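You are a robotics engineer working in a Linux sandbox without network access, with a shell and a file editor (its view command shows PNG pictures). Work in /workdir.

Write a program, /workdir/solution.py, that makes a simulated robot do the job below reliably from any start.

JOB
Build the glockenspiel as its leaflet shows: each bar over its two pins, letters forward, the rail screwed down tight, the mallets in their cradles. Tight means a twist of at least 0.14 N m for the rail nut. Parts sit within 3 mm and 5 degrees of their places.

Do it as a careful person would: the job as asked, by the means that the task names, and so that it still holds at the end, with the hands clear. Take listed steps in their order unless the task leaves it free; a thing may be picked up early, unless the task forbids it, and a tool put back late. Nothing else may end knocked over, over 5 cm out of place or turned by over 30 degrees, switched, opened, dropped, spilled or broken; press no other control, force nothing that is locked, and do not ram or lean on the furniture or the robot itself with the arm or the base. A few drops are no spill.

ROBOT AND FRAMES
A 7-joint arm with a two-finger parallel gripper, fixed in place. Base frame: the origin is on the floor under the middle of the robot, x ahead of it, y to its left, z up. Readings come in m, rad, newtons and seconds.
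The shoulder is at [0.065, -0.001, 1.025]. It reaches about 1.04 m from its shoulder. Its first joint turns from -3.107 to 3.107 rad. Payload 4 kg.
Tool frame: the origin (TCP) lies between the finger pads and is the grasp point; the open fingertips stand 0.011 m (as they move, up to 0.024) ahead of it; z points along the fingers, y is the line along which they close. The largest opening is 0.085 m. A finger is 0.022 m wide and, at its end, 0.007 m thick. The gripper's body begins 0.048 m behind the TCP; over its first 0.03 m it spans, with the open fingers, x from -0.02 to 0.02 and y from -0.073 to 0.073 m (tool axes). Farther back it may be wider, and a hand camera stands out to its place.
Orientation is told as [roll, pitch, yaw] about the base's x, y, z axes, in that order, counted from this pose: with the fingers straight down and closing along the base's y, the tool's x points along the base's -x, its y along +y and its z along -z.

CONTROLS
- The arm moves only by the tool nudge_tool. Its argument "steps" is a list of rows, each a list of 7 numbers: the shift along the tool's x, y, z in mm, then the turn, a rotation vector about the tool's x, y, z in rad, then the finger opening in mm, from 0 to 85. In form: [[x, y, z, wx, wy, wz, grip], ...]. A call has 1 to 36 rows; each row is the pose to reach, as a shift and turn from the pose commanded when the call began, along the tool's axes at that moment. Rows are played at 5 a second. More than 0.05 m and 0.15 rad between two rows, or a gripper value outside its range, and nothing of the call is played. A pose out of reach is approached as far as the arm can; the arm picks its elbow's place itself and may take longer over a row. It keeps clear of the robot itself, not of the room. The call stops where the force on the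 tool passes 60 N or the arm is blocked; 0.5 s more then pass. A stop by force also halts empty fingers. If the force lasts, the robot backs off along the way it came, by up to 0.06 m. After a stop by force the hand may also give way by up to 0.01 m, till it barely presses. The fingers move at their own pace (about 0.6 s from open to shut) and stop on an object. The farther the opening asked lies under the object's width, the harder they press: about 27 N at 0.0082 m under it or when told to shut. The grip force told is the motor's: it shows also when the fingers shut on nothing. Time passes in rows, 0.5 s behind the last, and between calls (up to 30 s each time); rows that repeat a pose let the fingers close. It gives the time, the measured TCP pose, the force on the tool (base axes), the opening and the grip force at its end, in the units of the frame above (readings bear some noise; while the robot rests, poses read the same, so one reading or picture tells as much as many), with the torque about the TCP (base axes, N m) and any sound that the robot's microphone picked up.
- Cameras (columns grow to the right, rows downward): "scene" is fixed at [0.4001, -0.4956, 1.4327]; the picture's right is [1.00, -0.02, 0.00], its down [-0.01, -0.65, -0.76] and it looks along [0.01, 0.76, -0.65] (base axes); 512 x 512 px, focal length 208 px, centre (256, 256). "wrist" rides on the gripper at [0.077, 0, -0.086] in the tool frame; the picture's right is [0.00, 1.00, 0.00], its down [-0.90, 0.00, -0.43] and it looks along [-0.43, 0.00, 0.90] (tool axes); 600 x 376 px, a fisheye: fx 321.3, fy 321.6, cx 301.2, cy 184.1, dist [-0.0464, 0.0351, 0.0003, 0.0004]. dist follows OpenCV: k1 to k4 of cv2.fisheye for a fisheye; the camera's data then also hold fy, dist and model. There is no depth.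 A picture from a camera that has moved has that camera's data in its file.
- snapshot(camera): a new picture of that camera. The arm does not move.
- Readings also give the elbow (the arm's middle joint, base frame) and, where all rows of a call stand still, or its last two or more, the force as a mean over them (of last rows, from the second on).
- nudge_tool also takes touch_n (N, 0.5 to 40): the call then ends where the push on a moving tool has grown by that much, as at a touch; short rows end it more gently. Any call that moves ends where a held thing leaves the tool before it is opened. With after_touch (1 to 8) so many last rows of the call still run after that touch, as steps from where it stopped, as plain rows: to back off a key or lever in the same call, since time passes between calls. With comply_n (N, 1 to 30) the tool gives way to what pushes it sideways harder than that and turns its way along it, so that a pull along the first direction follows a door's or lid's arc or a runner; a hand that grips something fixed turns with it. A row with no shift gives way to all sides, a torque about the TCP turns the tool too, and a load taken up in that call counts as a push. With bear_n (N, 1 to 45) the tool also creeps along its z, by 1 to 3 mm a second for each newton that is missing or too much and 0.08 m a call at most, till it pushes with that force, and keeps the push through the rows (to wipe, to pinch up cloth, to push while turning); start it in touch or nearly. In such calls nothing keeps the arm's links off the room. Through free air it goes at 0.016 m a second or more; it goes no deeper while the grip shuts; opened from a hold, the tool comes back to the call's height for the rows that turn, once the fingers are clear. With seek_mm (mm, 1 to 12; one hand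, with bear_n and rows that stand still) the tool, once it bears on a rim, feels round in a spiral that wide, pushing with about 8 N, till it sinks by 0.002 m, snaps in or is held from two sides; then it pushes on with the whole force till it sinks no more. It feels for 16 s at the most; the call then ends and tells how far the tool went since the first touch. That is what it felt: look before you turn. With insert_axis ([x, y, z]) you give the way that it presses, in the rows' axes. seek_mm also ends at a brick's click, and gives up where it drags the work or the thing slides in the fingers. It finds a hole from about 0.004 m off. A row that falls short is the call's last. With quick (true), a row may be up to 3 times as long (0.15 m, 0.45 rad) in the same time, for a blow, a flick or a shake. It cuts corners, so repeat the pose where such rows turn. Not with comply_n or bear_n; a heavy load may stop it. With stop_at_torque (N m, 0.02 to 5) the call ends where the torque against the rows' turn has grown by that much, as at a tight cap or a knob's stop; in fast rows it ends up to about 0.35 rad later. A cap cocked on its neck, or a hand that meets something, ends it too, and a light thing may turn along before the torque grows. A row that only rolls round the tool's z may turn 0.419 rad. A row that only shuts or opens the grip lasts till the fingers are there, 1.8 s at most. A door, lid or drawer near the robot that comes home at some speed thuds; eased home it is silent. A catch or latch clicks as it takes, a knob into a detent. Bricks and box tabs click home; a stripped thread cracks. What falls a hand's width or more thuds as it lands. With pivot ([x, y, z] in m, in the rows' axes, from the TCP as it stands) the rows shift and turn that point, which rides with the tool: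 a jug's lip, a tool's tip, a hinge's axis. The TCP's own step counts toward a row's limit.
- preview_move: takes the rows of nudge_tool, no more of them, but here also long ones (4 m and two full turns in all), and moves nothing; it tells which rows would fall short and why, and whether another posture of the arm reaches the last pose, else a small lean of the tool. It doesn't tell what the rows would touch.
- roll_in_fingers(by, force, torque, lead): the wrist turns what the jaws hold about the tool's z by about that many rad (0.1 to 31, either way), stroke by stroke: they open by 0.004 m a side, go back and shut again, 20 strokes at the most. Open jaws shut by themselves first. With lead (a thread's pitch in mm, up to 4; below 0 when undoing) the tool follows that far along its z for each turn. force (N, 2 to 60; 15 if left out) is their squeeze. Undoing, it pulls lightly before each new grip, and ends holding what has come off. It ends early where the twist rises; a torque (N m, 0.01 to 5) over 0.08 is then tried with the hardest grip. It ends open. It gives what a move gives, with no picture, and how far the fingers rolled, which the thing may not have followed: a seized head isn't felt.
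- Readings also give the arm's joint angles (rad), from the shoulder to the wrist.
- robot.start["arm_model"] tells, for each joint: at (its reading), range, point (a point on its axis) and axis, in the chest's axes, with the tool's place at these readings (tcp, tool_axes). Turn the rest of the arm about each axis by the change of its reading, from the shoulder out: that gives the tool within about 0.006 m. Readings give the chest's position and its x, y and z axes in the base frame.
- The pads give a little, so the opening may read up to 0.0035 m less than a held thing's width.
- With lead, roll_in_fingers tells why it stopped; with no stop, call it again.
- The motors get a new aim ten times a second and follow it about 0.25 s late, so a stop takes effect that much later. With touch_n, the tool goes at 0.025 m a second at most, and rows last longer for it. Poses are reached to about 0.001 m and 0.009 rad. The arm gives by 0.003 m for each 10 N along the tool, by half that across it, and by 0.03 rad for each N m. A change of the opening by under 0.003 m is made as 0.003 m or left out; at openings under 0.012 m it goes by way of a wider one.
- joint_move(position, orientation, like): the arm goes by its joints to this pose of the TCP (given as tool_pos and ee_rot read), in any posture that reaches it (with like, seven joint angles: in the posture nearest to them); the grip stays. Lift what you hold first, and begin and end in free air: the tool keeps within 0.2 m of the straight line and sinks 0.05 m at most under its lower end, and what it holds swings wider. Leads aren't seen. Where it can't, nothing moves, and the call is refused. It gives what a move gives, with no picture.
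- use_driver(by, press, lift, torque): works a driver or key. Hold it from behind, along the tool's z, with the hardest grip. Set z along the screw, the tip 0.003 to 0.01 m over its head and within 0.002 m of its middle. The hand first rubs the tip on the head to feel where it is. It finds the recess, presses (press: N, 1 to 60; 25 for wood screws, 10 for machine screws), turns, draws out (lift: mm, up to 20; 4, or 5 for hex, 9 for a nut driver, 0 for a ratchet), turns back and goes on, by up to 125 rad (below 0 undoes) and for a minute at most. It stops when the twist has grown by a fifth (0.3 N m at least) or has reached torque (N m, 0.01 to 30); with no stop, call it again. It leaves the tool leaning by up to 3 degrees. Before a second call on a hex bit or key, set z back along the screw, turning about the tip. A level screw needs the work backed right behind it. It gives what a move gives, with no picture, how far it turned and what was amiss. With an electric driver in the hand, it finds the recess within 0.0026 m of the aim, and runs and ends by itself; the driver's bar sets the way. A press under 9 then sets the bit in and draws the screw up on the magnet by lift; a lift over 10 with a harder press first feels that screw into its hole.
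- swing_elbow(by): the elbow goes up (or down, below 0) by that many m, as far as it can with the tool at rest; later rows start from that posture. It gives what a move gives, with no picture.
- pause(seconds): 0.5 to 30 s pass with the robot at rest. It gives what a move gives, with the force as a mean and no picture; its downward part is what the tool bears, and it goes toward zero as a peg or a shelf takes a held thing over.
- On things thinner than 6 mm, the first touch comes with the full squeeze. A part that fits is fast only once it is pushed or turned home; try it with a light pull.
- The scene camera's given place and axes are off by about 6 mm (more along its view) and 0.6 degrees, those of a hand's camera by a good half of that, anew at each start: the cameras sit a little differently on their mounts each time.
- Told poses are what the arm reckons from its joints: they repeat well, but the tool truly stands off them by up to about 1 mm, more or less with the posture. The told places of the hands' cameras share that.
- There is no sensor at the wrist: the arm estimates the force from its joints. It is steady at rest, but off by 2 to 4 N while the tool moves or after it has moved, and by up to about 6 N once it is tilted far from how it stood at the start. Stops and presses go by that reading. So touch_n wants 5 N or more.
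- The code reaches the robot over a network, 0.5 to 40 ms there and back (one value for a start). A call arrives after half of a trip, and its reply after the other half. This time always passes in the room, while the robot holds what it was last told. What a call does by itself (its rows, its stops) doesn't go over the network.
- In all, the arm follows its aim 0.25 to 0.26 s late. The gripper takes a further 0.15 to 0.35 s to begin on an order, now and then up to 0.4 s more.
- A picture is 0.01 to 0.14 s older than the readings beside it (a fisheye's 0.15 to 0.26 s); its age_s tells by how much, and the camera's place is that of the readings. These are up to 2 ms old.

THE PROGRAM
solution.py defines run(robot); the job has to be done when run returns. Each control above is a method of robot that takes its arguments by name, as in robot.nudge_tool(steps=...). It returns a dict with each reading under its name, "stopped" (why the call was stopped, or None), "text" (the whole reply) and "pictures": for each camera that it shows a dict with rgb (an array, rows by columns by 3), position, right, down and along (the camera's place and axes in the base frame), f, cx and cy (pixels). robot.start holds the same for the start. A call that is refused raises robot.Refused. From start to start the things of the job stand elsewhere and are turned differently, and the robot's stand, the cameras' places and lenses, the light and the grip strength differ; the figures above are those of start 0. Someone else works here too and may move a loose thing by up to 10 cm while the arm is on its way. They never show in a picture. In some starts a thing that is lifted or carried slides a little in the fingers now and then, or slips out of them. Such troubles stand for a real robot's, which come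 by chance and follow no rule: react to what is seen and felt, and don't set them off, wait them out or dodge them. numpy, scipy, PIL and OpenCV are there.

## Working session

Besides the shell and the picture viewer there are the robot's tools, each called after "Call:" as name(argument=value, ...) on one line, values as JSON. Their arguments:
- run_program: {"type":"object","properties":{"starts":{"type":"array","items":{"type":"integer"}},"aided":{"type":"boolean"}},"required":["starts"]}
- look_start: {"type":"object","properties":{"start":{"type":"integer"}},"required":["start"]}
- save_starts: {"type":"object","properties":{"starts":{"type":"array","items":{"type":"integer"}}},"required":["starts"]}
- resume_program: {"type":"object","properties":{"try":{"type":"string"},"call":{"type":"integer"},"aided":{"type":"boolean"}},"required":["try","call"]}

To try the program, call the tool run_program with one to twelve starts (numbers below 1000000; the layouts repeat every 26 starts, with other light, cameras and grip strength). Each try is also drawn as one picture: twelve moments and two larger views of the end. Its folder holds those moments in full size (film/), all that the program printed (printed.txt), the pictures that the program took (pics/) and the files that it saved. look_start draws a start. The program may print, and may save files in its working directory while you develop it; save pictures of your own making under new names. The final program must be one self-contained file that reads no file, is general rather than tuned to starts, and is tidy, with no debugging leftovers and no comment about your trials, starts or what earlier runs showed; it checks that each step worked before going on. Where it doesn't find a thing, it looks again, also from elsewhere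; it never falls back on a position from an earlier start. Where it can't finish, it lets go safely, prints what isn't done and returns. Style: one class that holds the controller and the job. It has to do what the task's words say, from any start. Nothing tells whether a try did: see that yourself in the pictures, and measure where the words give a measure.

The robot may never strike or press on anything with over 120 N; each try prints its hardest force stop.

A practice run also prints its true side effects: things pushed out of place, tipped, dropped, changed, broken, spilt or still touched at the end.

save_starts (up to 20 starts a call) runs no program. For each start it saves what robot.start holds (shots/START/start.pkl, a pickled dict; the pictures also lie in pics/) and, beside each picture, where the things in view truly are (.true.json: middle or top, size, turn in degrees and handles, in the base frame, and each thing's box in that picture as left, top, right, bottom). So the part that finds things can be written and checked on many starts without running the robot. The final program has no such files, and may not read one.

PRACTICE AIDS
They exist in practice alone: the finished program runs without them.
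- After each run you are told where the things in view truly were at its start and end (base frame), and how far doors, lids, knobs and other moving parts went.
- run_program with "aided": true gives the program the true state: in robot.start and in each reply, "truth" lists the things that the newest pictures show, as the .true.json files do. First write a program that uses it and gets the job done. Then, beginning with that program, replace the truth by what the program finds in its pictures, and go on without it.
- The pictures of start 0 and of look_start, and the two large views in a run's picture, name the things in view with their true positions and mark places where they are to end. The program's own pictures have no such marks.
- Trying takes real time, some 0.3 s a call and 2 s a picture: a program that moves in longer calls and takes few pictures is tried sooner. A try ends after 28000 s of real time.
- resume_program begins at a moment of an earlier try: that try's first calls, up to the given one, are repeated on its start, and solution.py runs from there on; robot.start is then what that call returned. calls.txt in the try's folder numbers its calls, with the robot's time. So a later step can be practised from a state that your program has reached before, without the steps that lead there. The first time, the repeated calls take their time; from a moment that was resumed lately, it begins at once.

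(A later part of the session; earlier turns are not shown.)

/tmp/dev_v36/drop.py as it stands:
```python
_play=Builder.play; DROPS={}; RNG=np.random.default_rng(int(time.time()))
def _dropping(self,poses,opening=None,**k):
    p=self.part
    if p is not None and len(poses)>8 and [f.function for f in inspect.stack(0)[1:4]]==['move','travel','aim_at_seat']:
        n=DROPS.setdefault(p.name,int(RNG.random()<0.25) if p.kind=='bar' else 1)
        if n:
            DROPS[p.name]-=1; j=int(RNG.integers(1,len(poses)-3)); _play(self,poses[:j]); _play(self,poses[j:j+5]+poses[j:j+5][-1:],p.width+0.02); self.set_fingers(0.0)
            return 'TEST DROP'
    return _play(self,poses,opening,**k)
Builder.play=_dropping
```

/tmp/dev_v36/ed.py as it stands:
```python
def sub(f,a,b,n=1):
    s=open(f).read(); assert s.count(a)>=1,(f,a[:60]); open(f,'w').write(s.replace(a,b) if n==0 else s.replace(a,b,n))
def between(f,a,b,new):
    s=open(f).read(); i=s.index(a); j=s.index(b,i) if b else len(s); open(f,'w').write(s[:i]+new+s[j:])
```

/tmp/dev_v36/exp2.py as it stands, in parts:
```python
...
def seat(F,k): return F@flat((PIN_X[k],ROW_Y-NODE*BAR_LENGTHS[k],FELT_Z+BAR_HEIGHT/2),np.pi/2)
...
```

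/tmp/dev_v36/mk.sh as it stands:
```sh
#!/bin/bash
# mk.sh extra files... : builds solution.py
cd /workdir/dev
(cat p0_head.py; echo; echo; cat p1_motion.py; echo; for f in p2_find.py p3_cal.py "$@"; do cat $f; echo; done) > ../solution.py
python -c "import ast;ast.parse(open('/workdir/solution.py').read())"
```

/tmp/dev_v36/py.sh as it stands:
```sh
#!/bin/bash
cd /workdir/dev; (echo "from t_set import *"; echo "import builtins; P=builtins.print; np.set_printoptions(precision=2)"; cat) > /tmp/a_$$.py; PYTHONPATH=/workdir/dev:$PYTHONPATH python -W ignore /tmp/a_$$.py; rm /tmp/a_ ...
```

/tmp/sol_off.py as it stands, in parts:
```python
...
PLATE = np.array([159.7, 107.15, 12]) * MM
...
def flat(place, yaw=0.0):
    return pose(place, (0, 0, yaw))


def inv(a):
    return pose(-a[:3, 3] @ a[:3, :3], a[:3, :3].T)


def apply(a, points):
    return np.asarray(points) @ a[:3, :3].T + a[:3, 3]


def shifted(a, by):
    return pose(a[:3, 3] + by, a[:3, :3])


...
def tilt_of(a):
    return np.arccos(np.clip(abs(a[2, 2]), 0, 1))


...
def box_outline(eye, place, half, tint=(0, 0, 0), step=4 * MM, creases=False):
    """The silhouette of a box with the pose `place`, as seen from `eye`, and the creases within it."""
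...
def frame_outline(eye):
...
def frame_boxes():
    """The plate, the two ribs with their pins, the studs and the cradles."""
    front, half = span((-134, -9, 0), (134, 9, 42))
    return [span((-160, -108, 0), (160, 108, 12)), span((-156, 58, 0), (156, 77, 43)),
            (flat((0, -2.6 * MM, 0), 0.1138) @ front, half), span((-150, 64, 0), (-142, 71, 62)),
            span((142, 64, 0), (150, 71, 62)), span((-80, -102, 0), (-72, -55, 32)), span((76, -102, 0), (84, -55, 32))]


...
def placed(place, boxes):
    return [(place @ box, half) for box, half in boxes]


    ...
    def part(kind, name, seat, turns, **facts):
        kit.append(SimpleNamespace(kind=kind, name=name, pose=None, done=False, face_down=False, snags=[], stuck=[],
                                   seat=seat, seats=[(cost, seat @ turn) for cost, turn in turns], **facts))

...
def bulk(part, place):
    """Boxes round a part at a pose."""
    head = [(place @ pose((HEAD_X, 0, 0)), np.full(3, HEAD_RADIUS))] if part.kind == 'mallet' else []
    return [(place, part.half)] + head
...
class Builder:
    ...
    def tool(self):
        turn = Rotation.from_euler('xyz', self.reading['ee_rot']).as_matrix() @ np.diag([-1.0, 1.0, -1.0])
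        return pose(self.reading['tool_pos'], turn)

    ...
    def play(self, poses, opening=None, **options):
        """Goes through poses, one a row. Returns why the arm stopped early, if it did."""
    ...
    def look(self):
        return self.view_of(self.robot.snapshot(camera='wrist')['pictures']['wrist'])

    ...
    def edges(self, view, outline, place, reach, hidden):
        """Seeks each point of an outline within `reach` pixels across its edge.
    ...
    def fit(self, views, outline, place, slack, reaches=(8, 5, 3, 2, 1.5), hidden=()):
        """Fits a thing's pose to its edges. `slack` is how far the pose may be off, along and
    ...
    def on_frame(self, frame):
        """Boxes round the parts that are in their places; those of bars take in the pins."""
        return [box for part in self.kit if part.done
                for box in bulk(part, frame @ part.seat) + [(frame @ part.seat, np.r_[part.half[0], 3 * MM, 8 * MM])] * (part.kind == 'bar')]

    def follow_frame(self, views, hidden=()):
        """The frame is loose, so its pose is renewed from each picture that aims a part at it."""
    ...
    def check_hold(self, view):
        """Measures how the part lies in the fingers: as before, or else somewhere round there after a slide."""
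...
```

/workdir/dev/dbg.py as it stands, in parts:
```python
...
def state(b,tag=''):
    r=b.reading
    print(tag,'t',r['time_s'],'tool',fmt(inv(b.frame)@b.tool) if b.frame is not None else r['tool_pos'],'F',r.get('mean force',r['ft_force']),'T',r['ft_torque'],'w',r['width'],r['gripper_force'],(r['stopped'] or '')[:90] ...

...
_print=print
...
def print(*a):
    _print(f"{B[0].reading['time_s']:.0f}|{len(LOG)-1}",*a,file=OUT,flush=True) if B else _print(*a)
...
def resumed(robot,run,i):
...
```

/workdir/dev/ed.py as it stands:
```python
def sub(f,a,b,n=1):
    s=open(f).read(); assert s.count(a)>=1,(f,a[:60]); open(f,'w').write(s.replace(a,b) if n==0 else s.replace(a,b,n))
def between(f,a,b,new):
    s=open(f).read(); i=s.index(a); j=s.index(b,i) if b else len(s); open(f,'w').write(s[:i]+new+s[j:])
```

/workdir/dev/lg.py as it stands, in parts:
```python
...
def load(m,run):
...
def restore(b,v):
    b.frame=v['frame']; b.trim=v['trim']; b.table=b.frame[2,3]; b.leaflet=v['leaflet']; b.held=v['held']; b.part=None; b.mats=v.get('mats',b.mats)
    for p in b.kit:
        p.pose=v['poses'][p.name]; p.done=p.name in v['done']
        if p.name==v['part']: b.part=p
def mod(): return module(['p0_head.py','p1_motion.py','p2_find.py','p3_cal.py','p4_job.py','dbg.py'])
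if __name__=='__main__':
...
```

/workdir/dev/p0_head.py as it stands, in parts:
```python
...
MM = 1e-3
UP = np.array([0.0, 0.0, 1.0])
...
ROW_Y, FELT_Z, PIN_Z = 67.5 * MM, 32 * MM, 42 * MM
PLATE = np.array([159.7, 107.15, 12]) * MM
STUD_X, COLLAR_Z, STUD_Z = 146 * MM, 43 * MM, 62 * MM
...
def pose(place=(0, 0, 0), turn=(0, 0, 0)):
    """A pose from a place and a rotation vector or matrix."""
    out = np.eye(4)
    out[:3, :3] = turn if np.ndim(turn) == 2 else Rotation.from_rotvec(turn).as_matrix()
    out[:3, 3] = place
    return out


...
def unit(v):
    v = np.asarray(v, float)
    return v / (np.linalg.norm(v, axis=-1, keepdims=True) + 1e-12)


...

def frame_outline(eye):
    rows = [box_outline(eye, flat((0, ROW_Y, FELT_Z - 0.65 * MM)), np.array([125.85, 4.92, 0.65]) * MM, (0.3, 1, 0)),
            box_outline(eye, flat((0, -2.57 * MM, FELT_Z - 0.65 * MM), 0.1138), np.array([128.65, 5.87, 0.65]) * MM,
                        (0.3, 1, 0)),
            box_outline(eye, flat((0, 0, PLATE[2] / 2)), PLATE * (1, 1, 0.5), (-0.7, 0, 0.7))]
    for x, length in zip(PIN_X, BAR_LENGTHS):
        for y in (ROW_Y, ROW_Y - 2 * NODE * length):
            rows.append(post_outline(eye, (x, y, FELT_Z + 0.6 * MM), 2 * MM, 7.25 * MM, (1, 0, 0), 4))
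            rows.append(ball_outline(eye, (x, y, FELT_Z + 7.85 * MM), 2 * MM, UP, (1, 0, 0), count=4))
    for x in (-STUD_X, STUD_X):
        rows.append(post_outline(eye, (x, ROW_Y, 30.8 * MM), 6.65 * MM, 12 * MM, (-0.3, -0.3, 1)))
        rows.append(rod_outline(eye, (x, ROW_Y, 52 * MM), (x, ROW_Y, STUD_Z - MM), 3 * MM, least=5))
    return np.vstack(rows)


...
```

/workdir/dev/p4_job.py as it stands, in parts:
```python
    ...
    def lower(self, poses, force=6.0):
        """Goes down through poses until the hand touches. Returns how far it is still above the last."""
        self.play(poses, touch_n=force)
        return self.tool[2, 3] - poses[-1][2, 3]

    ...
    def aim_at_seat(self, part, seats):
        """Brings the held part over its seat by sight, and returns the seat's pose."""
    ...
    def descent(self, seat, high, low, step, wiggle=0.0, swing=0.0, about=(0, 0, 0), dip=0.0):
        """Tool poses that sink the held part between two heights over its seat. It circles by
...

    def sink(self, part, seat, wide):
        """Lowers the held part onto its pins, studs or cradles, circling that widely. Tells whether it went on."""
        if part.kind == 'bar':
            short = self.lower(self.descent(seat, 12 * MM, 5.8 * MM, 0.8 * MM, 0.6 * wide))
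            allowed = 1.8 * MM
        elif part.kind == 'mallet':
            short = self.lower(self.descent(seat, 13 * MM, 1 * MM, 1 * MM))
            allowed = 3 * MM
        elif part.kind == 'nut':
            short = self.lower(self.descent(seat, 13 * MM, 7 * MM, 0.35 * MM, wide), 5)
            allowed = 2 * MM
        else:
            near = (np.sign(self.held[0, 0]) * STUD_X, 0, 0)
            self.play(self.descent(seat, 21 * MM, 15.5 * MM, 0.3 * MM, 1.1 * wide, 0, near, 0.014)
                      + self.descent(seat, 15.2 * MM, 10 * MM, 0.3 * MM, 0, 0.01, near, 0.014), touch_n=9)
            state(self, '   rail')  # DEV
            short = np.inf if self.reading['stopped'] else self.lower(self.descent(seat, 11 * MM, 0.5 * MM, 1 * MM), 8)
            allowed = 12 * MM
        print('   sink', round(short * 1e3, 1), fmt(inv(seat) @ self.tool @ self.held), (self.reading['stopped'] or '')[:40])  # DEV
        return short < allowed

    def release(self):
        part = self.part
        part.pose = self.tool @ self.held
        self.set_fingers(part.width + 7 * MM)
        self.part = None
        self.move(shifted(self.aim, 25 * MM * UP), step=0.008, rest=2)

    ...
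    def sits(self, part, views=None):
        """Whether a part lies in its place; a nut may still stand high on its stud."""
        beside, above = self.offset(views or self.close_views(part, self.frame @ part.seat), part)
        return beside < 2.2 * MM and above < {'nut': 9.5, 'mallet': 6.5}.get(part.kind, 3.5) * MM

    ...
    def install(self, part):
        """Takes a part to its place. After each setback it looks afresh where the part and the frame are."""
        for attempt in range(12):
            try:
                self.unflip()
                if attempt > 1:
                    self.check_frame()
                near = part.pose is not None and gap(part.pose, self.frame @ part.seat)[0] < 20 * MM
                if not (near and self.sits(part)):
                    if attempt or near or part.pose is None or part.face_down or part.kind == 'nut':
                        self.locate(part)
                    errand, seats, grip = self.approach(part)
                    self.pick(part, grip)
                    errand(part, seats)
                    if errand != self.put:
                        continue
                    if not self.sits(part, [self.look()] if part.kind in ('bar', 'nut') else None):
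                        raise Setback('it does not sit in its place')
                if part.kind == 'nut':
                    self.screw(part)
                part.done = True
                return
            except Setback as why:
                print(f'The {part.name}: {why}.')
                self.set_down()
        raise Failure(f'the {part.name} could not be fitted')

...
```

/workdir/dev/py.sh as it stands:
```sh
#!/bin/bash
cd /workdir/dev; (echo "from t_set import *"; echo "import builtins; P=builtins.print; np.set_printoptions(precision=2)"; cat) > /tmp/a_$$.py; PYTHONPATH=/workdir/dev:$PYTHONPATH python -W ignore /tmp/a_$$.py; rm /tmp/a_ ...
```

View /workdir/v/a.png

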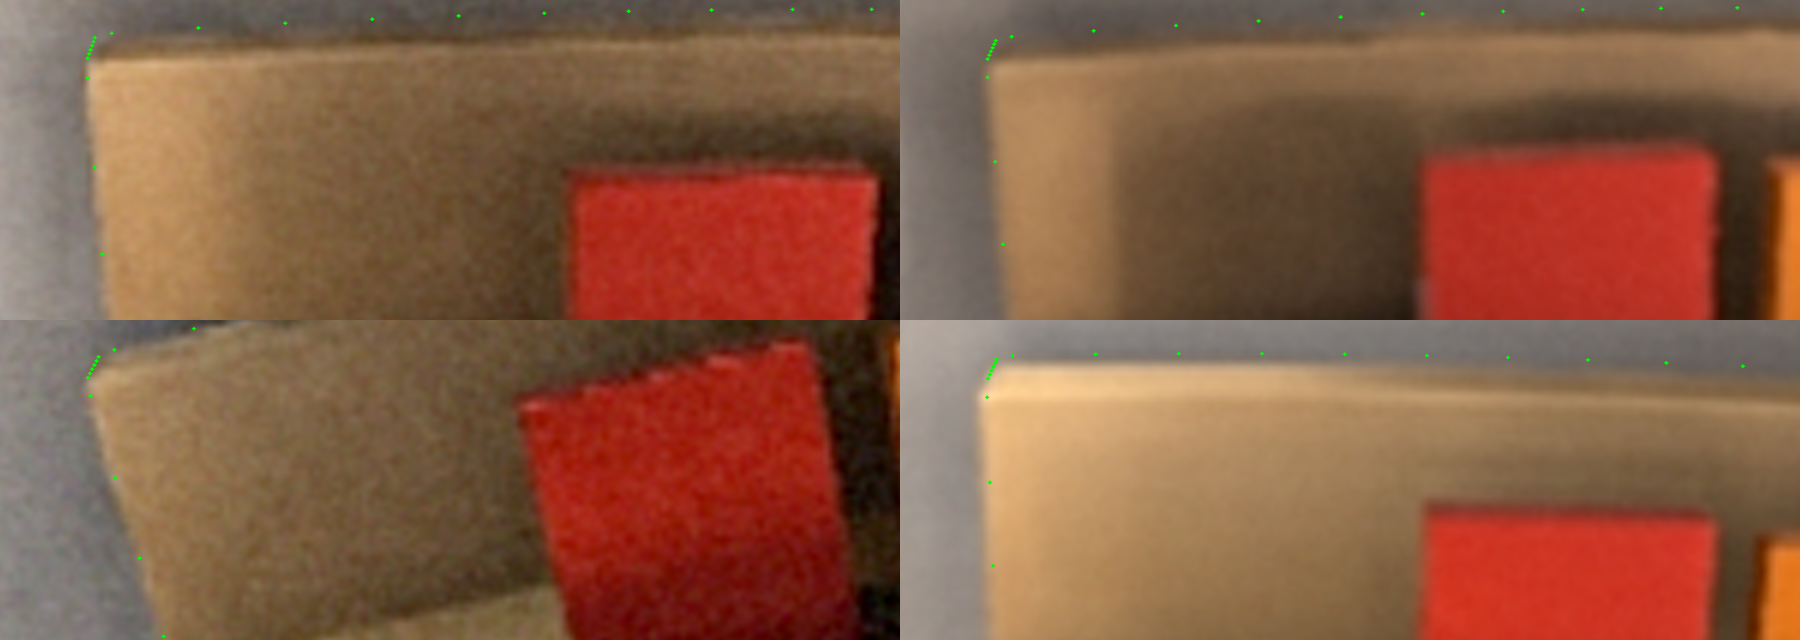

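```bash
cd /workdir/dev && ./py.sh <<'E'
np.set_printoptions(precision=2)
m.print=lambda *a:None
def noplate(eye):
    r=m.frame_outline(eye); return r[r[:,2]>0.02]
D=[]
for run in sorted(glob.glob('/workdir/runs/04[1]*')+glob.glob('/workdir/runs/036*')):
    run=os.path.basename(run); b,L=load(m,run)
    ia=[i for i,v in enumerate(L) if v['tags'][0]=='approach'][0]; restore(b,L[ia]); 
    for i,v in enumerate(L):
        if len(v['done'])>3: break
        if not(v['tags'][0] in('calibrate','aim_at_seat')): continue
        if v['tags'][0]=='calibrate': v['camera']=v['told']@L[ia]['trim']; hid=[]
        else: restore(b,v); hid=b.on_frame(b.frame)+bulk(b.part,v['tool']@b.held)
        F,s=b.fit([v],noplate,b.frame,(3,3,3,3,3,15),(6,4,3,2,1.5),hid)
        if s<0.7: continue
        eye=apply(inv(F),v['camera'][:3,3])
        pts,sl,off,con,dk=b.edges(v,lambda e:box_outline(e, flat((0, 0, PLATE[2] / 2)), PLATE * (1, 1, 0.5), (-0.7, 0, 0.7)),F,4,hid+placed(F,frame_boxes()[1:]))
        q=apply(inv(F),pts)
        for p_,s_,o,c in zip(q,sl@F[:3,:3],off,con):
            if c<6 or 0.001<p_[2]<0.011: continue
            ax=0 if abs(abs(p_[0])-PLATE[0])<1e-5 else 1
            facing=(np.sign(p_[ax])*eye[ax]-PLATE[ax])/(eye[2]-p_[2])
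            D.append((p_[2]>0.006,ax*2+(p_[ax]>0),facing,o/abs(s_[ax])*1e3,o))
D=np.array(D)
for top in (1,0):
  for side in range(4):
    out=f"{'top' if top else 'bot'} {['-x','+x','-y','+y'][side]}"
    for lo,hi in ((-3,-1),(-1,-.5),(-.5,0),(0,.12),(.12,.25),(.25,.4),(.4,.7),(.7,3)):
        k=(D[:,0]==top)&(D[:,1]==side)&(D[:,2]>lo)&(D[:,2]<=hi)
        if k.sum()>30: out+=f" | {lo}: {np.median(D[k,3]):.2f}±{np.std(D[k,3]):.1f} n{k.sum()}"
    P(out)
E
```

```text
top -x | -3: -0.48±0.3 n631 | -1: -0.35±0.2 n2598 | -0.5: -0.09±0.2 n783
top +x | -3: -0.82±0.6 n2977 | -1: -0.58±0.3 n1259
top -y | -3: -0.87±0.8 n1656 | -1: -0.63±0.3 n3545 | -0.5: -0.11±0.2 n54
top +y | -1: -0.29±0.2 n55 | -0.5: 0.14±0.2 n7557
bot -x
bot +x
bot -y
bot +y | 0: 0.17±0.2 n2854
```

```bash
cd /workdir/dev && mkdir -p old/v41 && cp p*.py old/v41/ && python - <<'E'
from ed import *
sub('p0_head.py',"PLATE = np.array([159.7, 107.15, 12]) * MM","PLATE, BEVEL = np.array([160, 107.5, 12]) * MM, 1.7 * MM")
sub('p0_head.py','''def frame_outline(eye):
''','''def plate_outline(eye):
    """The silhouette of the frame's plate, whose edges are rounded."""
    rows = box_outline(eye, flat((0, 0, PLATE[2] / 2)), PLATE * (1, 1, 0.5) - BEVEL, (-0.7, 0, 0.7))
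    normal = unit(np.cross(rows[:, 3:6], rows[:, :3] - eye))
    rows[:, :3] += BEVEL * normal * np.sign((normal * rows[:, 6:9]).sum(1, keepdims=True))
    return rows


def frame_outline(eye):
''')
sub('p0_head.py',"            box_outline(eye, flat((0, 0, PLATE[2] / 2)), PLATE * (1, 1, 0.5), (-0.7, 0, 0.7))]","            plate_outline(eye)]")
E
cat > t_plate.txt <<'E'
np.set_printoptions(precision=2)
m.print=lambda *a:None
def noplate(eye):
    r=m.frame_outline(eye); return r[r[:,2]>0.02]
D=[]
for run in sorted(glob.glob('/workdir/runs/04[1]*')+glob.glob('/workdir/runs/036*')):
    run=os.path.basename(run); b,L=load(m,run)
    ia=[i for i,v in enumerate(L) if v['tags'][0]=='approach'][0]; restore(b,L[ia]); 
    for i,v in enumerate(L):
        if len(v['done'])>3: break
        if not(v['tags'][0] in('calibrate','aim_at_seat') or 'survey' in v['tags']): continue
        if not v['tags'][0]=='aim_at_seat': v['camera']=v['told']@L[ia]['trim']; hid=[]
        else: restore(b,v); hid=b.on_frame(b.frame)+bulk(b.part,v['tool']@b.held)
        if len(b.edges(v,noplate,b.frame,2,hid)[0])<250: continue
        F,s=b.fit([v],noplate,b.frame,(3,3,3,3,3,15),(6,4,3,2,1.5),hid)
        if s<0.7: continue
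        eye=apply(inv(F),v['camera'][:3,3])
        pts,sl,off,con,dk=b.edges(v,m.plate_outline,F,4,hid+placed(F,frame_boxes()[1:]))
        q=apply(inv(F),pts)
        for p_,s_,o,c in zip(q,sl@F[:3,:3],off,con):
            if c<6 or 0.002<p_[2]<0.010: continue
            ax=0 if abs(p_[0])-PLATE[0]>abs(p_[1])-PLATE[1] else 1
            facing=(np.sign(p_[ax])*eye[ax]-PLATE[ax])/(eye[2]-p_[2])
            D.append((p_[2]>0.006,ax*2+(p_[ax]>0),facing,o/abs(s_[ax])*1e3,o))
D=np.array(D)
for top in (1,0):
  for side in range(4):
    out=f"{'top' if top else 'bot'} {['-x','+x','-y','+y'][side]}"
    for lo,hi in ((-3,-1),(-1,-.5),(-.5,0),(0,.12),(.12,.25),(.25,.4),(.4,.7),(.7,3)):
        k=(D[:,0]==top)&(D[:,1]==side)&(D[:,2]>lo)&(D[:,2]<=hi)
        if k.sum()>30: out+=f" | {lo}: {np.median(D[k,3]):.2f}±{np.std(D[k,3]):.1f} n{k.sum()}"
    P(out)
E
./py.sh < t_plate.txt; ./py.sh < t_stud.txt | grep -E "'A'|f\+r"
```

```text
top -x | -3: 0.14±0.4 n581 | -1: 0.18±0.2 n2120 | -0.5: 0.07±0.2 n1321
top +x | -3: 0.05±0.5 n2137 | -1: 0.00±0.3 n1301 | -0.5: -0.18±0.3 n515
top -y | -3: -0.08±0.9 n1179 | -1: -0.14±0.3 n3678 | -0.5: -0.04±0.3 n737
top +y | -1: 0.22±0.2 n106 | -0.5: 0.05±0.2 n7608
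bot -x | 0.4: -1.69±0.5 n547
bot +x | 0.4: -1.89±0.5 n440
bot -y
bot +y | -0.5: -0.01±0.3 n905 | 0: -0.09±0.3 n2690
('left nut', 'A') 17 mean [0.16, 0.81, -0.18, 9.15] sd [0.09, 0.48, 0.3, 0.38] max 1.55
('left nut', 'f+r') 17 mean [0.14, -0.07, -0.68, 8.88] sd [0.19, 0.53, 0.4, 0.49] max 0.99
('right nut', 'A') 14 mean [0.1, 0.1, -0.01, 9.35] sd [0.16, 0.33, 0.29, 0.82] max 0.84
('right nut', 'f+r') 14 mean [0.12, 0.53, 0.23, 9.02] sd [0.23, 0.24, 0.75, 0.91] max 0.89
```

```bash
cd /workdir/dev && python - <<'E'
from ed import *
sub('p0_head.py',"PLATE, BEVEL = np.array([160, 107.5, 12]) * MM, 1.7 * MM","PLATE, FEET, BEVEL = np.array([160, 107.5, 12]) * MM, 3 * MM, 1.7 * MM")
sub('p0_head.py','''    """The silhouette of the frame's plate, whose edges are rounded."""
    rows = box_outline(eye, flat((0, 0, PLATE[2] / 2)), PLATE * (1, 1, 0.5) - BEVEL, (-0.7, 0, 0.7))
''','''    """The silhouette of the frame's plate, which stands on feet and has rounded edges."""
    half = np.r_[PLATE[:2], (PLATE[2] - FEET) / 2]
    rows = box_outline(eye, pose((FEET + half[2]) * UP), half - BEVEL, (-0.7, 0, 0.7))
''')
E
sed -i 's/0.002<p_\[2\]<0.010/0.0065<p_[2]<0.009/; s/D.append((p_\[2\]>0.006/D.append((p_[2]>0.008/' t_plate.txt
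./py.sh < t_plate.txt | grep bot; ./py.sh < t_stud.txt | grep -E "'A'|f\+r"
```

```text
bot -x | 0.4: -0.05±0.6 n555
bot +x | 0.4: -0.32±1.7 n474
bot -y
bot +y | -0.5: -0.03±0.3 n900 | 0: -0.04±0.3 n2674
('left nut', 'A') 17 mean [0.11, 0.43, 0.11, 9.28] sd [0.09, 0.43, 0.23, 0.24] max 1.04
('left nut', 'f+r') 17 mean [0.12, -0.02, -0.31, 9.25] sd [0.21, 0.54, 0.4, 0.24] max 1.04
('right nut', 'A') 14 mean [0.04, 0.04, 0.04, 9.38] sd [0.15, 0.31, 0.25, 0.82] max 0.84
('right nut', 'f+r') 14 mean [0.1, 0.54, 0.32, 8.96] sd [0.21, 0.26, 0.68, 0.91] max 0.92
```

```bash
cd /workdir/dev && ./py.sh <<'E'
np.set_printoptions(precision=1)
m.print=lambda *a:None
for run in sorted(glob.glob('/workdir/runs/0[34][0-9]*')):
    run=os.path.basename(run)
    if run<'035' or run>'042' or not os.path.exists('/workdir/runs/'+run+'/log.pkl'): continue
    try: b,L=load(m,run)
    except Exception as e: continue
    out=''
    for i,v in enumerate(L):
        if v['tags'][0]=='install' and 'rail' in v['done'] and i and (L[i-1]['part'] or '').endswith('nut'):
            h=L[i-1]; restore(b,h); p=b.part
            F=b.follow_frame([h],bulk(p,b.check_hold(h))); old=v['frame']
            d=(apply(F,p.seat[:3,3])-apply(old,p.seat[:3,3]))@F[:3,:3]*1e3
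            restore(b,v); seat=b.follow_frame([v],bulk(p,b.frame@p.seat))@p.seat
            N,s=max((b.fit([v],p.outline,shifted(seat,z*MM*UP),(2,2,3,50,50,0),(6,4,3,2,1.5)) for z in (0,3,6)),key=lambda f:f[1])
            out+=f" | {p.name[0]} aim moves {d[:2]} sits {(N-seat)[:3,3]@F[:3,:3]*1e3}"
    if out: P(run,out)
E
```

```text
035_start0  | l aim moves [0.2 0.7] sits [0.1 0.7 6. ]
035_start11  | l aim moves [0.1 0.5] sits [0.3 0.9 6.3]
035_start13  | l aim moves [0.2 0.6] sits [0.2 0.1 6.5] | r aim moves [ 0.1 -0.5] sits [0.3 0.4 6.3]
035_start19  | l aim moves [0.2 0.8] sits [0.1 1.  6.2]
035_start6  | l aim moves [0.1 0.1] sits [ 0.  -0.6  4.8] | r aim moves [-0.1  0.8] sits [0.4 1.2 8.1]
036_start0  | l aim moves [0.1 0.4] sits [0.1 1.1 6.6] | r aim moves [-0.  0.] sits [ 0.2 -0.2  6.8]
036_start11  | l aim moves [0.2 0.9] sits [0.2 0.7 6.1] | r aim moves [-0.3 -0.1] sits [-0.  0.  6.]
036_start12  | l aim moves [0.2 0.7] sits [-0.1 -0.2  5.6] | r aim moves [-0.1  0.2] sits [ 0.3 -0.4  6.8]
036_start14  | l aim moves [0.2 0.9] sits [ 0.  -0.2  5.8] | r aim moves [0.  0.2] sits [-0.2 -0.3  5.8]
036_start19  | l aim moves [0.1 0.7] sits [0.2 1.3 7.1] | r aim moves [-0.2 -0.2] sits [0.1 0.1 5.6]
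036_start23  | l aim moves [0.1 0.7] sits [0.1 0.3 6.6] | r aim moves [ 0.2 -0.4] sits [ 0.9 -0.2  2.4]
041_start19  | l aim moves [0.4 0.9] sits [0.2 1.2 6.7] | r aim moves [-0.2 -0.1] sits [-0.2  0.8  6. ]
041_start41  | l aim moves [0.1 0.7] sits [-0.  -0.1  5.8] | r aim moves [-0.1 -0.1] sits [0.5 0.7 7.9]
041_start42  | l aim moves [0.  0.1] sits [ 0.1 -0.1  5.5] | r aim moves [-0.2 -0.2] sits [ 0.1 -0.4  4.2]
041_start43  | l aim moves [0.1 0.8] sits [0.3 0.4 7.2] | r aim moves [ 0.2 -0.1] sits [0.6 0.4 8.2]
041_start44  | l aim moves [0.1 0.7] sits [0.2 0.1 6.3] | r aim moves [-0.3 -0.3] sits [ 0.6  1.8 10.6]
041_start52  | l aim moves [0.3 0.6] sits [0.1 0.5 5.7] | r aim moves [0. 0.] sits [ 0.  -0.3  5.7]
```

```bash
cd /workdir/dev && python - <<'E'
from ed import *
sub('p4_job.py','''    def sink(self, part, seat, wide):''','''    def feel_for_stud(self, aim):
        """Circles ever wider round an aim, with the nut bearing on the stud's tip, until it drops on."""
        tip = self.tool[2, 3]
        for angles in np.arange(36).reshape(-1, 3) * np.pi / 6:
            self.play([shifted(aim, (radius * np.cos(angle), radius * np.sin(angle), tip - 2 * MM - aim[2, 3]))
                       for angle, radius in zip(angles, (0.9 + 0.11 * angles) * MM)])
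            print('   feel', np.round((self.tool-aim)[:3,3]@self.frame[:3,:3]*1e3,1), round((self.tool[2,3]-tip)*1e3,1), self.reading['ft_force'])  # DEV
            if self.tool[2, 3] < tip - 1.2 * MM:
                break
        self.aim = self.tool

    def sink(self, part, seat, wide):''')
sub('p4_job.py','''            short = self.lower(self.descent(seat, 13 * MM, 7 * MM, 0.35 * MM, wide), 5)
            allowed = 2 * MM
''','''            poses, allowed = self.descent(seat, 13 * MM, 7 * MM, 0.35 * MM, 0.6 * MM), 2 * MM
            short = self.lower(poses, 5)
            if short > allowed:
                self.feel_for_stud(poses[-1])
                short = self.lower(self.rows(self.aim, shifted(self.aim, (poses[-1] - self.aim)[2, 3] * UP), MM), 5)
''')
E
cat > exp12.py <<'E'
def run(robot):
    tr,i,dx,dy=open('/workdir/dev/case.txt').read().strip().split(','); b=resumed(robot,tr,int(i))
    p=b.part; seat=b.aim_at_seat(p,p.seats)
    seat=shifted(seat,b.frame[:3,:3]@(float(dx)*MM,float(dy)*MM,0))
    ok=b.sink(p,seat,0.8*MM); state(b,ok)
    view=b.look(); b.follow_frame([view],bulk(p,b.check_hold(view)))
    if ok: b.release(); b.sits(p,[b.look()])
    _print(open('dev.txt').read())
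E
echo "041_start19,70,0,-1.2" > case.txt; ./mk.sh p4_job.py dbg.py exp12.py
```

```text
(no output)
```

Call:
resume_program(try="041_start19", call=218)

```text
start 19: the program ran to its end; ended at 362 s after 15 calls; force stops 0; side effects: none; picture: runs/043_start19/film.png
truly, at the start (base frame, m): glockenspiel frame middle [0.559, 0.28, 0.756], turned -45.0 degrees; tone bar middle [0.29, 0.402, 0.742], turned -41.0 degrees; tone bar middle [0.731, -0.059, 0.742], turned -45.0 degrees; tone bar middle [0.62, 0.05, 0.742], turned -45.0 degrees; tone bar middle [0.211, 0.469, 0.742], turned -41.0 degrees; tone bar middle [0.657, 0.014, 0.742], turned -45.0 degrees; tone bar middle [0.329, 0.368, 0.742], turned -41.0 degrees; tone bar middle [0.694, -0.023, 0.742], turned -45.0 degrees; tone bar middle [0.25, 0.436, 0.742], turned -41.0 degrees; keeper rail middle [0.421, 0.079, 0.729], turned 136.0 degrees; mallet middle [0.391, 0.553, 0.744], turned -41.0 degrees; mallet middle [0.805, 0.121, 0.744], turned -45.0 degrees; rail nut middle [0.396, 0.148, 0.731], turned -91.0 degrees; rail nut middle [0.873, 0.211, 0.731], turned -42.0 degrees; parts rest middle [0.309, 0.464, 0.738], turned -41.0 degrees; glockenspiel leaflet middle [0.744, 0.421, 0.858], turned -43.0 degrees
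truly, at the end (base frame, m): glockenspiel frame middle [0.559, 0.28, 0.756], turned -45.0 degrees; tone bar middle [0.501, 0.374, 0.759], turned -45.0 degrees; tone bar middle [0.524, 0.354, 0.759], turned -45.0 degrees; tone bar middle [0.547, 0.334, 0.759], turned -44.0 degrees; tone bar middle [0.57, 0.314, 0.759], turned -45.0 degrees; tone bar middle [0.594, 0.293, 0.759], turned -45.0 degrees; tone bar middle [0.618, 0.273, 0.759], turned -44.0 degrees; tone bar middle [0.641, 0.252, 0.759], turned -45.0 degrees; tone bar middle [0.663, 0.23, 0.759], turned -44.0 degrees; keeper rail middle [0.607, 0.327, 0.772], turned 136.0 degrees; mallet middle [0.391, 0.553, 0.744], turned -41.0 degrees; mallet middle [0.805, 0.121, 0.744], turned -45.0 degrees; rail nut middle [0.503, 0.43, 0.788], turned -77.0 degrees; parts rest middle [0.309, 0.464, 0.738], turned -41.0 degrees; glockenspiel leaflet middle [0.744, 0.421, 0.858], turned -43.0 degrees
347|0    hold [-0.05 -0.08 -0.1 ] [-0.03 -0.1   0.  ] 0.85 6
347|0    frame [-0.34  1.01 -0.04] [ 0.01 -0.03 -0.09] 0.83
348|1    hold [-0.1  -0.07 -0.15] [-0.23 -0.03  0.  ] 0.83 6
348|1    frame [ 0.41 -0.42  0.32] [ 0.01 -0.06  0.04] 0.88
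354|1    feel [0.1 1.6 2.2] -0.5 [-1.0, 1.6, 4.6]
355|1    feel [-0.2  1.4  2.2] -0.5 [3.2, 2.2, 3.6]
356|1    feel [-0.2  1.2  2.4] -0.3 [3.2, 3.6, 3.3]
357|1    feel [-0.1  1.3  2.5] -0.2 [-0.2, 2.0, 5.7]
358|1    feel [-0.6  1.4 -0. ] -2.7 [2.1, 1.7, 1.4]
359|1    sink 0.5 [1.03 1.33 7.5 ] [-0.1  -0.2  -0.02] 
359|1 True t 359.2 tool [-146.75   67.64   84.82] [-179.89   -0.29   86.37] F [2.03, 1.34, 1.26] T [-0.21, 0.1, -0.12] w 0.0218 21.7  []
359|2    hold [0.39 0.24 0.48] [ 0.29 -0.11 -0.  ] 0.83 6
359|2    frame [ 0.1  -0.28 -0.02] [ 0.01 -0.04  0.08] 0.87
362|3    frame [-0.13  0.62 -0.08] [ 0.01 -0.08 -0.07] 0.91
362|3    sits left nut 1 [0.13 1.01 6.81] [0.97 0.41 0.  ] 0.87
```

```bash
cd /workdir/dev && python - <<'E'
from ed import *
between('p4_job.py','    def feel_for_stud(','    def sink(','''    def feel_for_stud(self):
        """Circles ever wider with the nut bearing on the stud's tip, until it drops on."""
        start = self.tool
        for angles in np.arange(36).reshape(-1, 3) * np.pi / 6:
            self.play([shifted(start, np.array([radius * np.cos(angle), radius * np.sin(angle), -2]) * MM)
                       for angle, radius in zip(angles, 0.7 + 0.14 * angles)])
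            print('   feel', np.round((self.tool-start)[:3,3]@self.frame[:3,:3]*1e3,1), self.reading['ft_force'])  # DEV
            if self.tool[2, 3] < start[2, 3] - 1.4 * MM:
                break
        self.aim = self.tool

''')
sub('p4_job.py','self.feel_for_stud(poses[-1])',"print('   touch', np.round((self.tool-poses[-1])[:3,3]@self.frame[:3,:3]*1e3,1), self.reading['ft_force'])  # DEV\n                self.feel_for_stud()")
E
sed -i "s/_print(open('dev.txt').read())/_print(''.join(l for l in open('dev.txt') if 'hold' not in l and 'frame' not in l))/" exp12.py
echo "041_start19,70,2.2,0.5" > case.txt; ./mk.sh p4_job.py dbg.py exp12.py
```

```text
(no output)
```

Call:
resume_program(try="041_start19", call=218)

```text
start 19: the program ran to its end; ended at 359 s after 12 calls; force stops 0; side effects: none; picture: runs/044_start19/film.png
truly, at the start (base frame, m): glockenspiel frame middle [0.559, 0.28, 0.756], turned -45.0 degrees; tone bar middle [0.29, 0.402, 0.742], turned -41.0 degrees; tone bar middle [0.731, -0.059, 0.742], turned -45.0 degrees; tone bar middle [0.62, 0.05, 0.742], turned -45.0 degrees; tone bar middle [0.211, 0.469, 0.742], turned -41.0 degrees; tone bar middle [0.657, 0.014, 0.742], turned -45.0 degrees; tone bar middle [0.329, 0.368, 0.742], turned -41.0 degrees; tone bar middle [0.694, -0.023, 0.742], turned -45.0 degrees; tone bar middle [0.25, 0.436, 0.742], turned -41.0 degrees; keeper rail middle [0.421, 0.079, 0.729], turned 136.0 degrees; mallet middle [0.391, 0.553, 0.744], turned -41.0 degrees; mallet middle [0.805, 0.121, 0.744], turned -45.0 degrees; rail nut middle [0.396, 0.148, 0.731], turned -91.0 degrees; rail nut middle [0.873, 0.211, 0.731], turned -42.0 degrees; parts rest middle [0.309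, 0.464, 0.738], turned -41.0 degrees; glockenspiel leaflet middle [0.744, 0.421, 0.858], turned -43.0 degrees
truly, at the end (base frame, m): glockenspiel frame middle [0.559, 0.28, 0.756], turned -45.0 degrees; tone bar middle [0.501, 0.374, 0.759], turned -45.0 degrees; tone bar middle [0.524, 0.354, 0.759], turned -45.0 degrees; tone bar middle [0.548, 0.334, 0.759], turned -44.0 degrees; tone bar middle [0.57, 0.314, 0.759], turned -45.0 degrees; tone bar middle [0.594, 0.293, 0.759], turned -45.0 degrees; tone bar middle [0.618, 0.273, 0.759], turned -44.0 degrees; tone bar middle [0.641, 0.252, 0.759], turned -45.0 degrees; tone bar middle [0.663, 0.23, 0.759], turned -45.0 degrees; keeper rail middle [0.607, 0.327, 0.772], turned 136.0 degrees; mallet middle [0.391, 0.553, 0.744], turned -41.0 degrees; mallet middle [0.805, 0.121, 0.744], turned -45.0 degrees; rail nut middle [0.503, 0.43, 0.788], turned -77.0 degrees; parts rest middle [0.309, 0.464, 0.738], turned -41.0 degrees; glockenspiel leaflet middle [0.744, 0.421, 0.858], turned -43.0 degrees
353|1    touch [-1.   0.4  3. ] [-2.1, 1.1, 4.9]
354|1    feel [-0.3  0.4 -0.1] [-2.1, -0.9, 4.1]
355|1    feel [-1.1 -0.1 -2.2] [0.4, 0.7, 1.8]
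356|1    sink 1.0 [-0.7   2.07  8.05] [ 0.19 -0.26  0.03] 
356|1 True t 356.0 tool [-145.96   68.11   84.82] [-179.6    -0.52   86.42] F [0.4, 0.6, 1.7] T [-0.09, 0.08, -0.15] w 0.0218 21.7  []
359|3    sits left nut 1 [0.19 1.33 6.97] [ 0.86 -0.35 -0.  ] 0.84
```

```bash
cd /workdir/dev && echo "041_start19,70,-1.8,-2.0" > case.txt; ./py.sh <<'E'
for run in ('041_start44','041_start43','041_start42','041_start41'):
    b,L=load(m,run); i=[k for k,v in enumerate(L) if v['part']=='right nut'][-1]; P(run,i,round(tilt_of(L[i]['tool']),2),os.popen(f'grep snapshot ../runs/{run}/calls.txt | sed -n {i+1}p').read().strip())
E
```

```text
041_start44 75 0.4 407 638.6 s snapshot
041_start43 75 0.26 422 677.0 s snapshot
041_start42 73 0.41 445 678.9 s snapshot
041_start41 73 0.25 401 628.6 s snapshot
```

Call:
resume_program(try="041_start19", call=218)

```text
start 19: the program ran to its end; ended at 364 s after 15 calls; force stops 0; side effects: none; picture: runs/045_start19/film.png
truly, at the start (base frame, m): glockenspiel frame middle [0.559, 0.28, 0.756], turned -45.0 degrees; tone bar middle [0.29, 0.402, 0.742], turned -41.0 degrees; tone bar middle [0.731, -0.059, 0.742], turned -45.0 degrees; tone bar middle [0.62, 0.05, 0.742], turned -45.0 degrees; tone bar middle [0.211, 0.469, 0.742], turned -41.0 degrees; tone bar middle [0.657, 0.014, 0.742], turned -45.0 degrees; tone bar middle [0.329, 0.368, 0.742], turned -41.0 degrees; tone bar middle [0.694, -0.023, 0.742], turned -45.0 degrees; tone bar middle [0.25, 0.436, 0.742], turned -41.0 degrees; keeper rail middle [0.421, 0.079, 0.729], turned 136.0 degrees; mallet middle [0.391, 0.553, 0.744], turned -41.0 degrees; mallet middle [0.805, 0.121, 0.744], turned -45.0 degrees; rail nut middle [0.396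, 0.148, 0.731], turned -91.0 degrees; rail nut middle [0.873, 0.211, 0.731], turned -42.0 degrees; parts rest middle [0.309, 0.464, 0.738], turned -41.0 degrees; glockenspiel leaflet middle [0.744, 0.421, 0.858], turned -43.0 degrees
truly, at the end (base frame, m): glockenspiel frame middle [0.558, 0.279, 0.756], turned -44.0 degrees; tone bar middle [0.499, 0.373, 0.759], turned -44.0 degrees; tone bar middle [0.522, 0.354, 0.759], turned -45.0 degrees; tone bar middle [0.546, 0.334, 0.759], turned -44.0 degrees; tone bar middle [0.569, 0.313, 0.759], turned -45.0 degrees; tone bar middle [0.593, 0.292, 0.759], turned -45.0 degrees; tone bar middle [0.617, 0.273, 0.759], turned -44.0 degrees; tone bar middle [0.641, 0.252, 0.759], turned -44.0 degrees; tone bar middle [0.663, 0.23, 0.759], turned -44.0 degrees; keeper rail middle [0.606, 0.327, 0.772], turned 136.0 degrees; mallet middle [0.391, 0.553, 0.744], turned -41.0 degrees; mallet middle [0.805, 0.121, 0.744], turned -45.0 degrees; rail nut middle [0.501, 0.429, 0.788], turned -77.0 degrees; parts rest middle [0.309, 0.464, 0.738], turned -41.0 degrees; glockenspiel leaflet middle [0.744, 0.421, 0.858], turned -43.0 degrees
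353|1    touch [ 0.3 -0.3  4. ] [-2.1, 2.5, 4.0]
354|1    feel [0.6 0.4 0.3] [-4.0, 0.7, 8.3]
355|1    feel [0.6 0.4 0.3] [-2.0, 1.2, 7.5]
356|1    feel [0.6 0.3 0.3] [-2.4, 2.5, 7.2]
358|1    feel [ 1.6  1.8 -0.5] [-2.0, 3.7, 6.2]
359|1    feel [ 1.   2.3 -4.8] [1.3, 1.4, 2.9]
360|1    sink 0.1 [ 1.25 -0.4   7.14] [ 0.09 -0.31  0.03] 
360|1 True t 360.1 tool [-146.9    66.06   83.92] [-179.71   -0.52   86.42] F [-0.2, -0.3, 1.9] T [-0.05, 0.09, -0.18] w 0.0218 22.0  []
364|3    sits left nut 1 [0.33 1.4  6.57] [0.37 0.77 0.  ] 0.87
```

```bash
cd /workdir/dev && for r in ../runs/03[2-6]* ../runs/041*; do [ -f $r/dev.txt ] && awk -F'|' -v R=$(basename $r) '/seen put|seen lay|seen tip/{s=$2} /The .*(slipped|left the tool|leaves)/{f=1; next} f&&/examined/{split(s,a,"[][]"); split($2,c,"[][]"); sub(/ examined/,"",c[1]); print R, c[1], "from", a[2], "to", c[2], "|", c[4]; f=0}' $r/dev.txt; done | sed 's/\.[0-9]*//g; s/  */ /g; s/_start/_/' | cut -c1-90
```

```text
032_19 20 red bar from to -250 -80 20 | -12 -0 92
032_19 53 purple bar from to 259 -117 17 | 0 0 56
032_25 57 teal bar from to 184 -45 2 | 0 -0 93
032_4 90 left nut from to -234 61 11 | -0 0 40
032_6 56 teal bar from to 198 -60 2 | -0 -0 107
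033_25 15 teal bar from 184 -63 2 to 200 -41 7 | -8 -2 85 
035_11 55 purple bar from 343 -100 17 to 244 -56 14 | -0 7 91
035_11 63 purple bar from 244 -56 15 to 245 -58 17 | -3 7 117
035_11 71 purple bar from 245 -59 15 to 70 37 41 | -30 0 89
035_12 42 green bar from -374 -39 17 to -375 -38 17 | -0 0 87
035_12 63 pink bar from -321 -40 17 to 31 25 64 | -18 -10 87
035_6 49 pink bar from -327 -125 17 to -175 -58 2 | 0 -0 90
036_12 29 red bar from -144 15 25 to -313 70 7 | 0 0 162
036_12 58 blue bar from -218 -42 17 to -216 -42 17 | 0 -0 88
036_12 66 purple bar from 323 -87 17 to 323 -87 17 | -0 0 85
036_14 20 red bar from -258 -73 17 to -144 21 28 | -15 -14 63
036_14 38 red bar from -301 46 7 to -302 46 7 | -0 0 -163
036_14 46 red bar from -302 46 7 to -303 45 7 | -0 0 -163
036_14 75 blue bar from -206 -70 17 to -181 -67 8 | 29 0 93
036_14 99 purple bar from 338 -50 17 to 337 -48 17 | -0 -0 98
036_19 36 teal bar from 255 -120 17 to 225 -100 17 | -0 -0 90
041_19 36 teal bar from 256 -120 17 to 153 -48 14 | 0 -0 87
041_52 27 orange bar from 380 -102 17 to 301 -71 16 | -3 6 91
041_52 84 left nut from -338 -12 11 to -257 22 11 | -0 -0 45
```

```bash
cd /workdir/dev && python - <<'E'
from ed import *
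sub('p4_job.py','''            except Setback as why:
                print(f'The {part.name}: {why}.')''','''            except (Setback, self.robot.Refused) as why:
                print(f'The {part.name}: {why}.')''')
sub('p4_job.py','''            except Setback as why:
                print(f'Getting ready''','''            except (Setback, self.robot.Refused) as why:
                print(f'Getting ready''')
sub('drop.py',"int(RNG.random()<0.25) if p.kind=='bar' else 1","int(RNG.random()<0.12) if p.kind=='bar' else 1")
E
./mk.sh p4_job.py dbg.py drop.py; R='041*' ./py.sh < t_stock.txt 2>&1 | tail -8 | cut -c1-200
```

```text
041_start19 10 125 None min (np.float64(0.77), 'orange bar') 
041_start41 10 93 None min (np.float64(0.86), 'blue bar') 
041_start42 10 96 None min (np.float64(0.81), 'front mallet') 
041_start43 10 95 None min (np.float64(0.48), 'right nut') 
041_start44 10 98 None min (np.float64(0.85), 'blue bar') 
041_start52 10 126 None min (np.float64(0.68), 'teal bar')  orange bar [1.18 0.99 0.96] True
```

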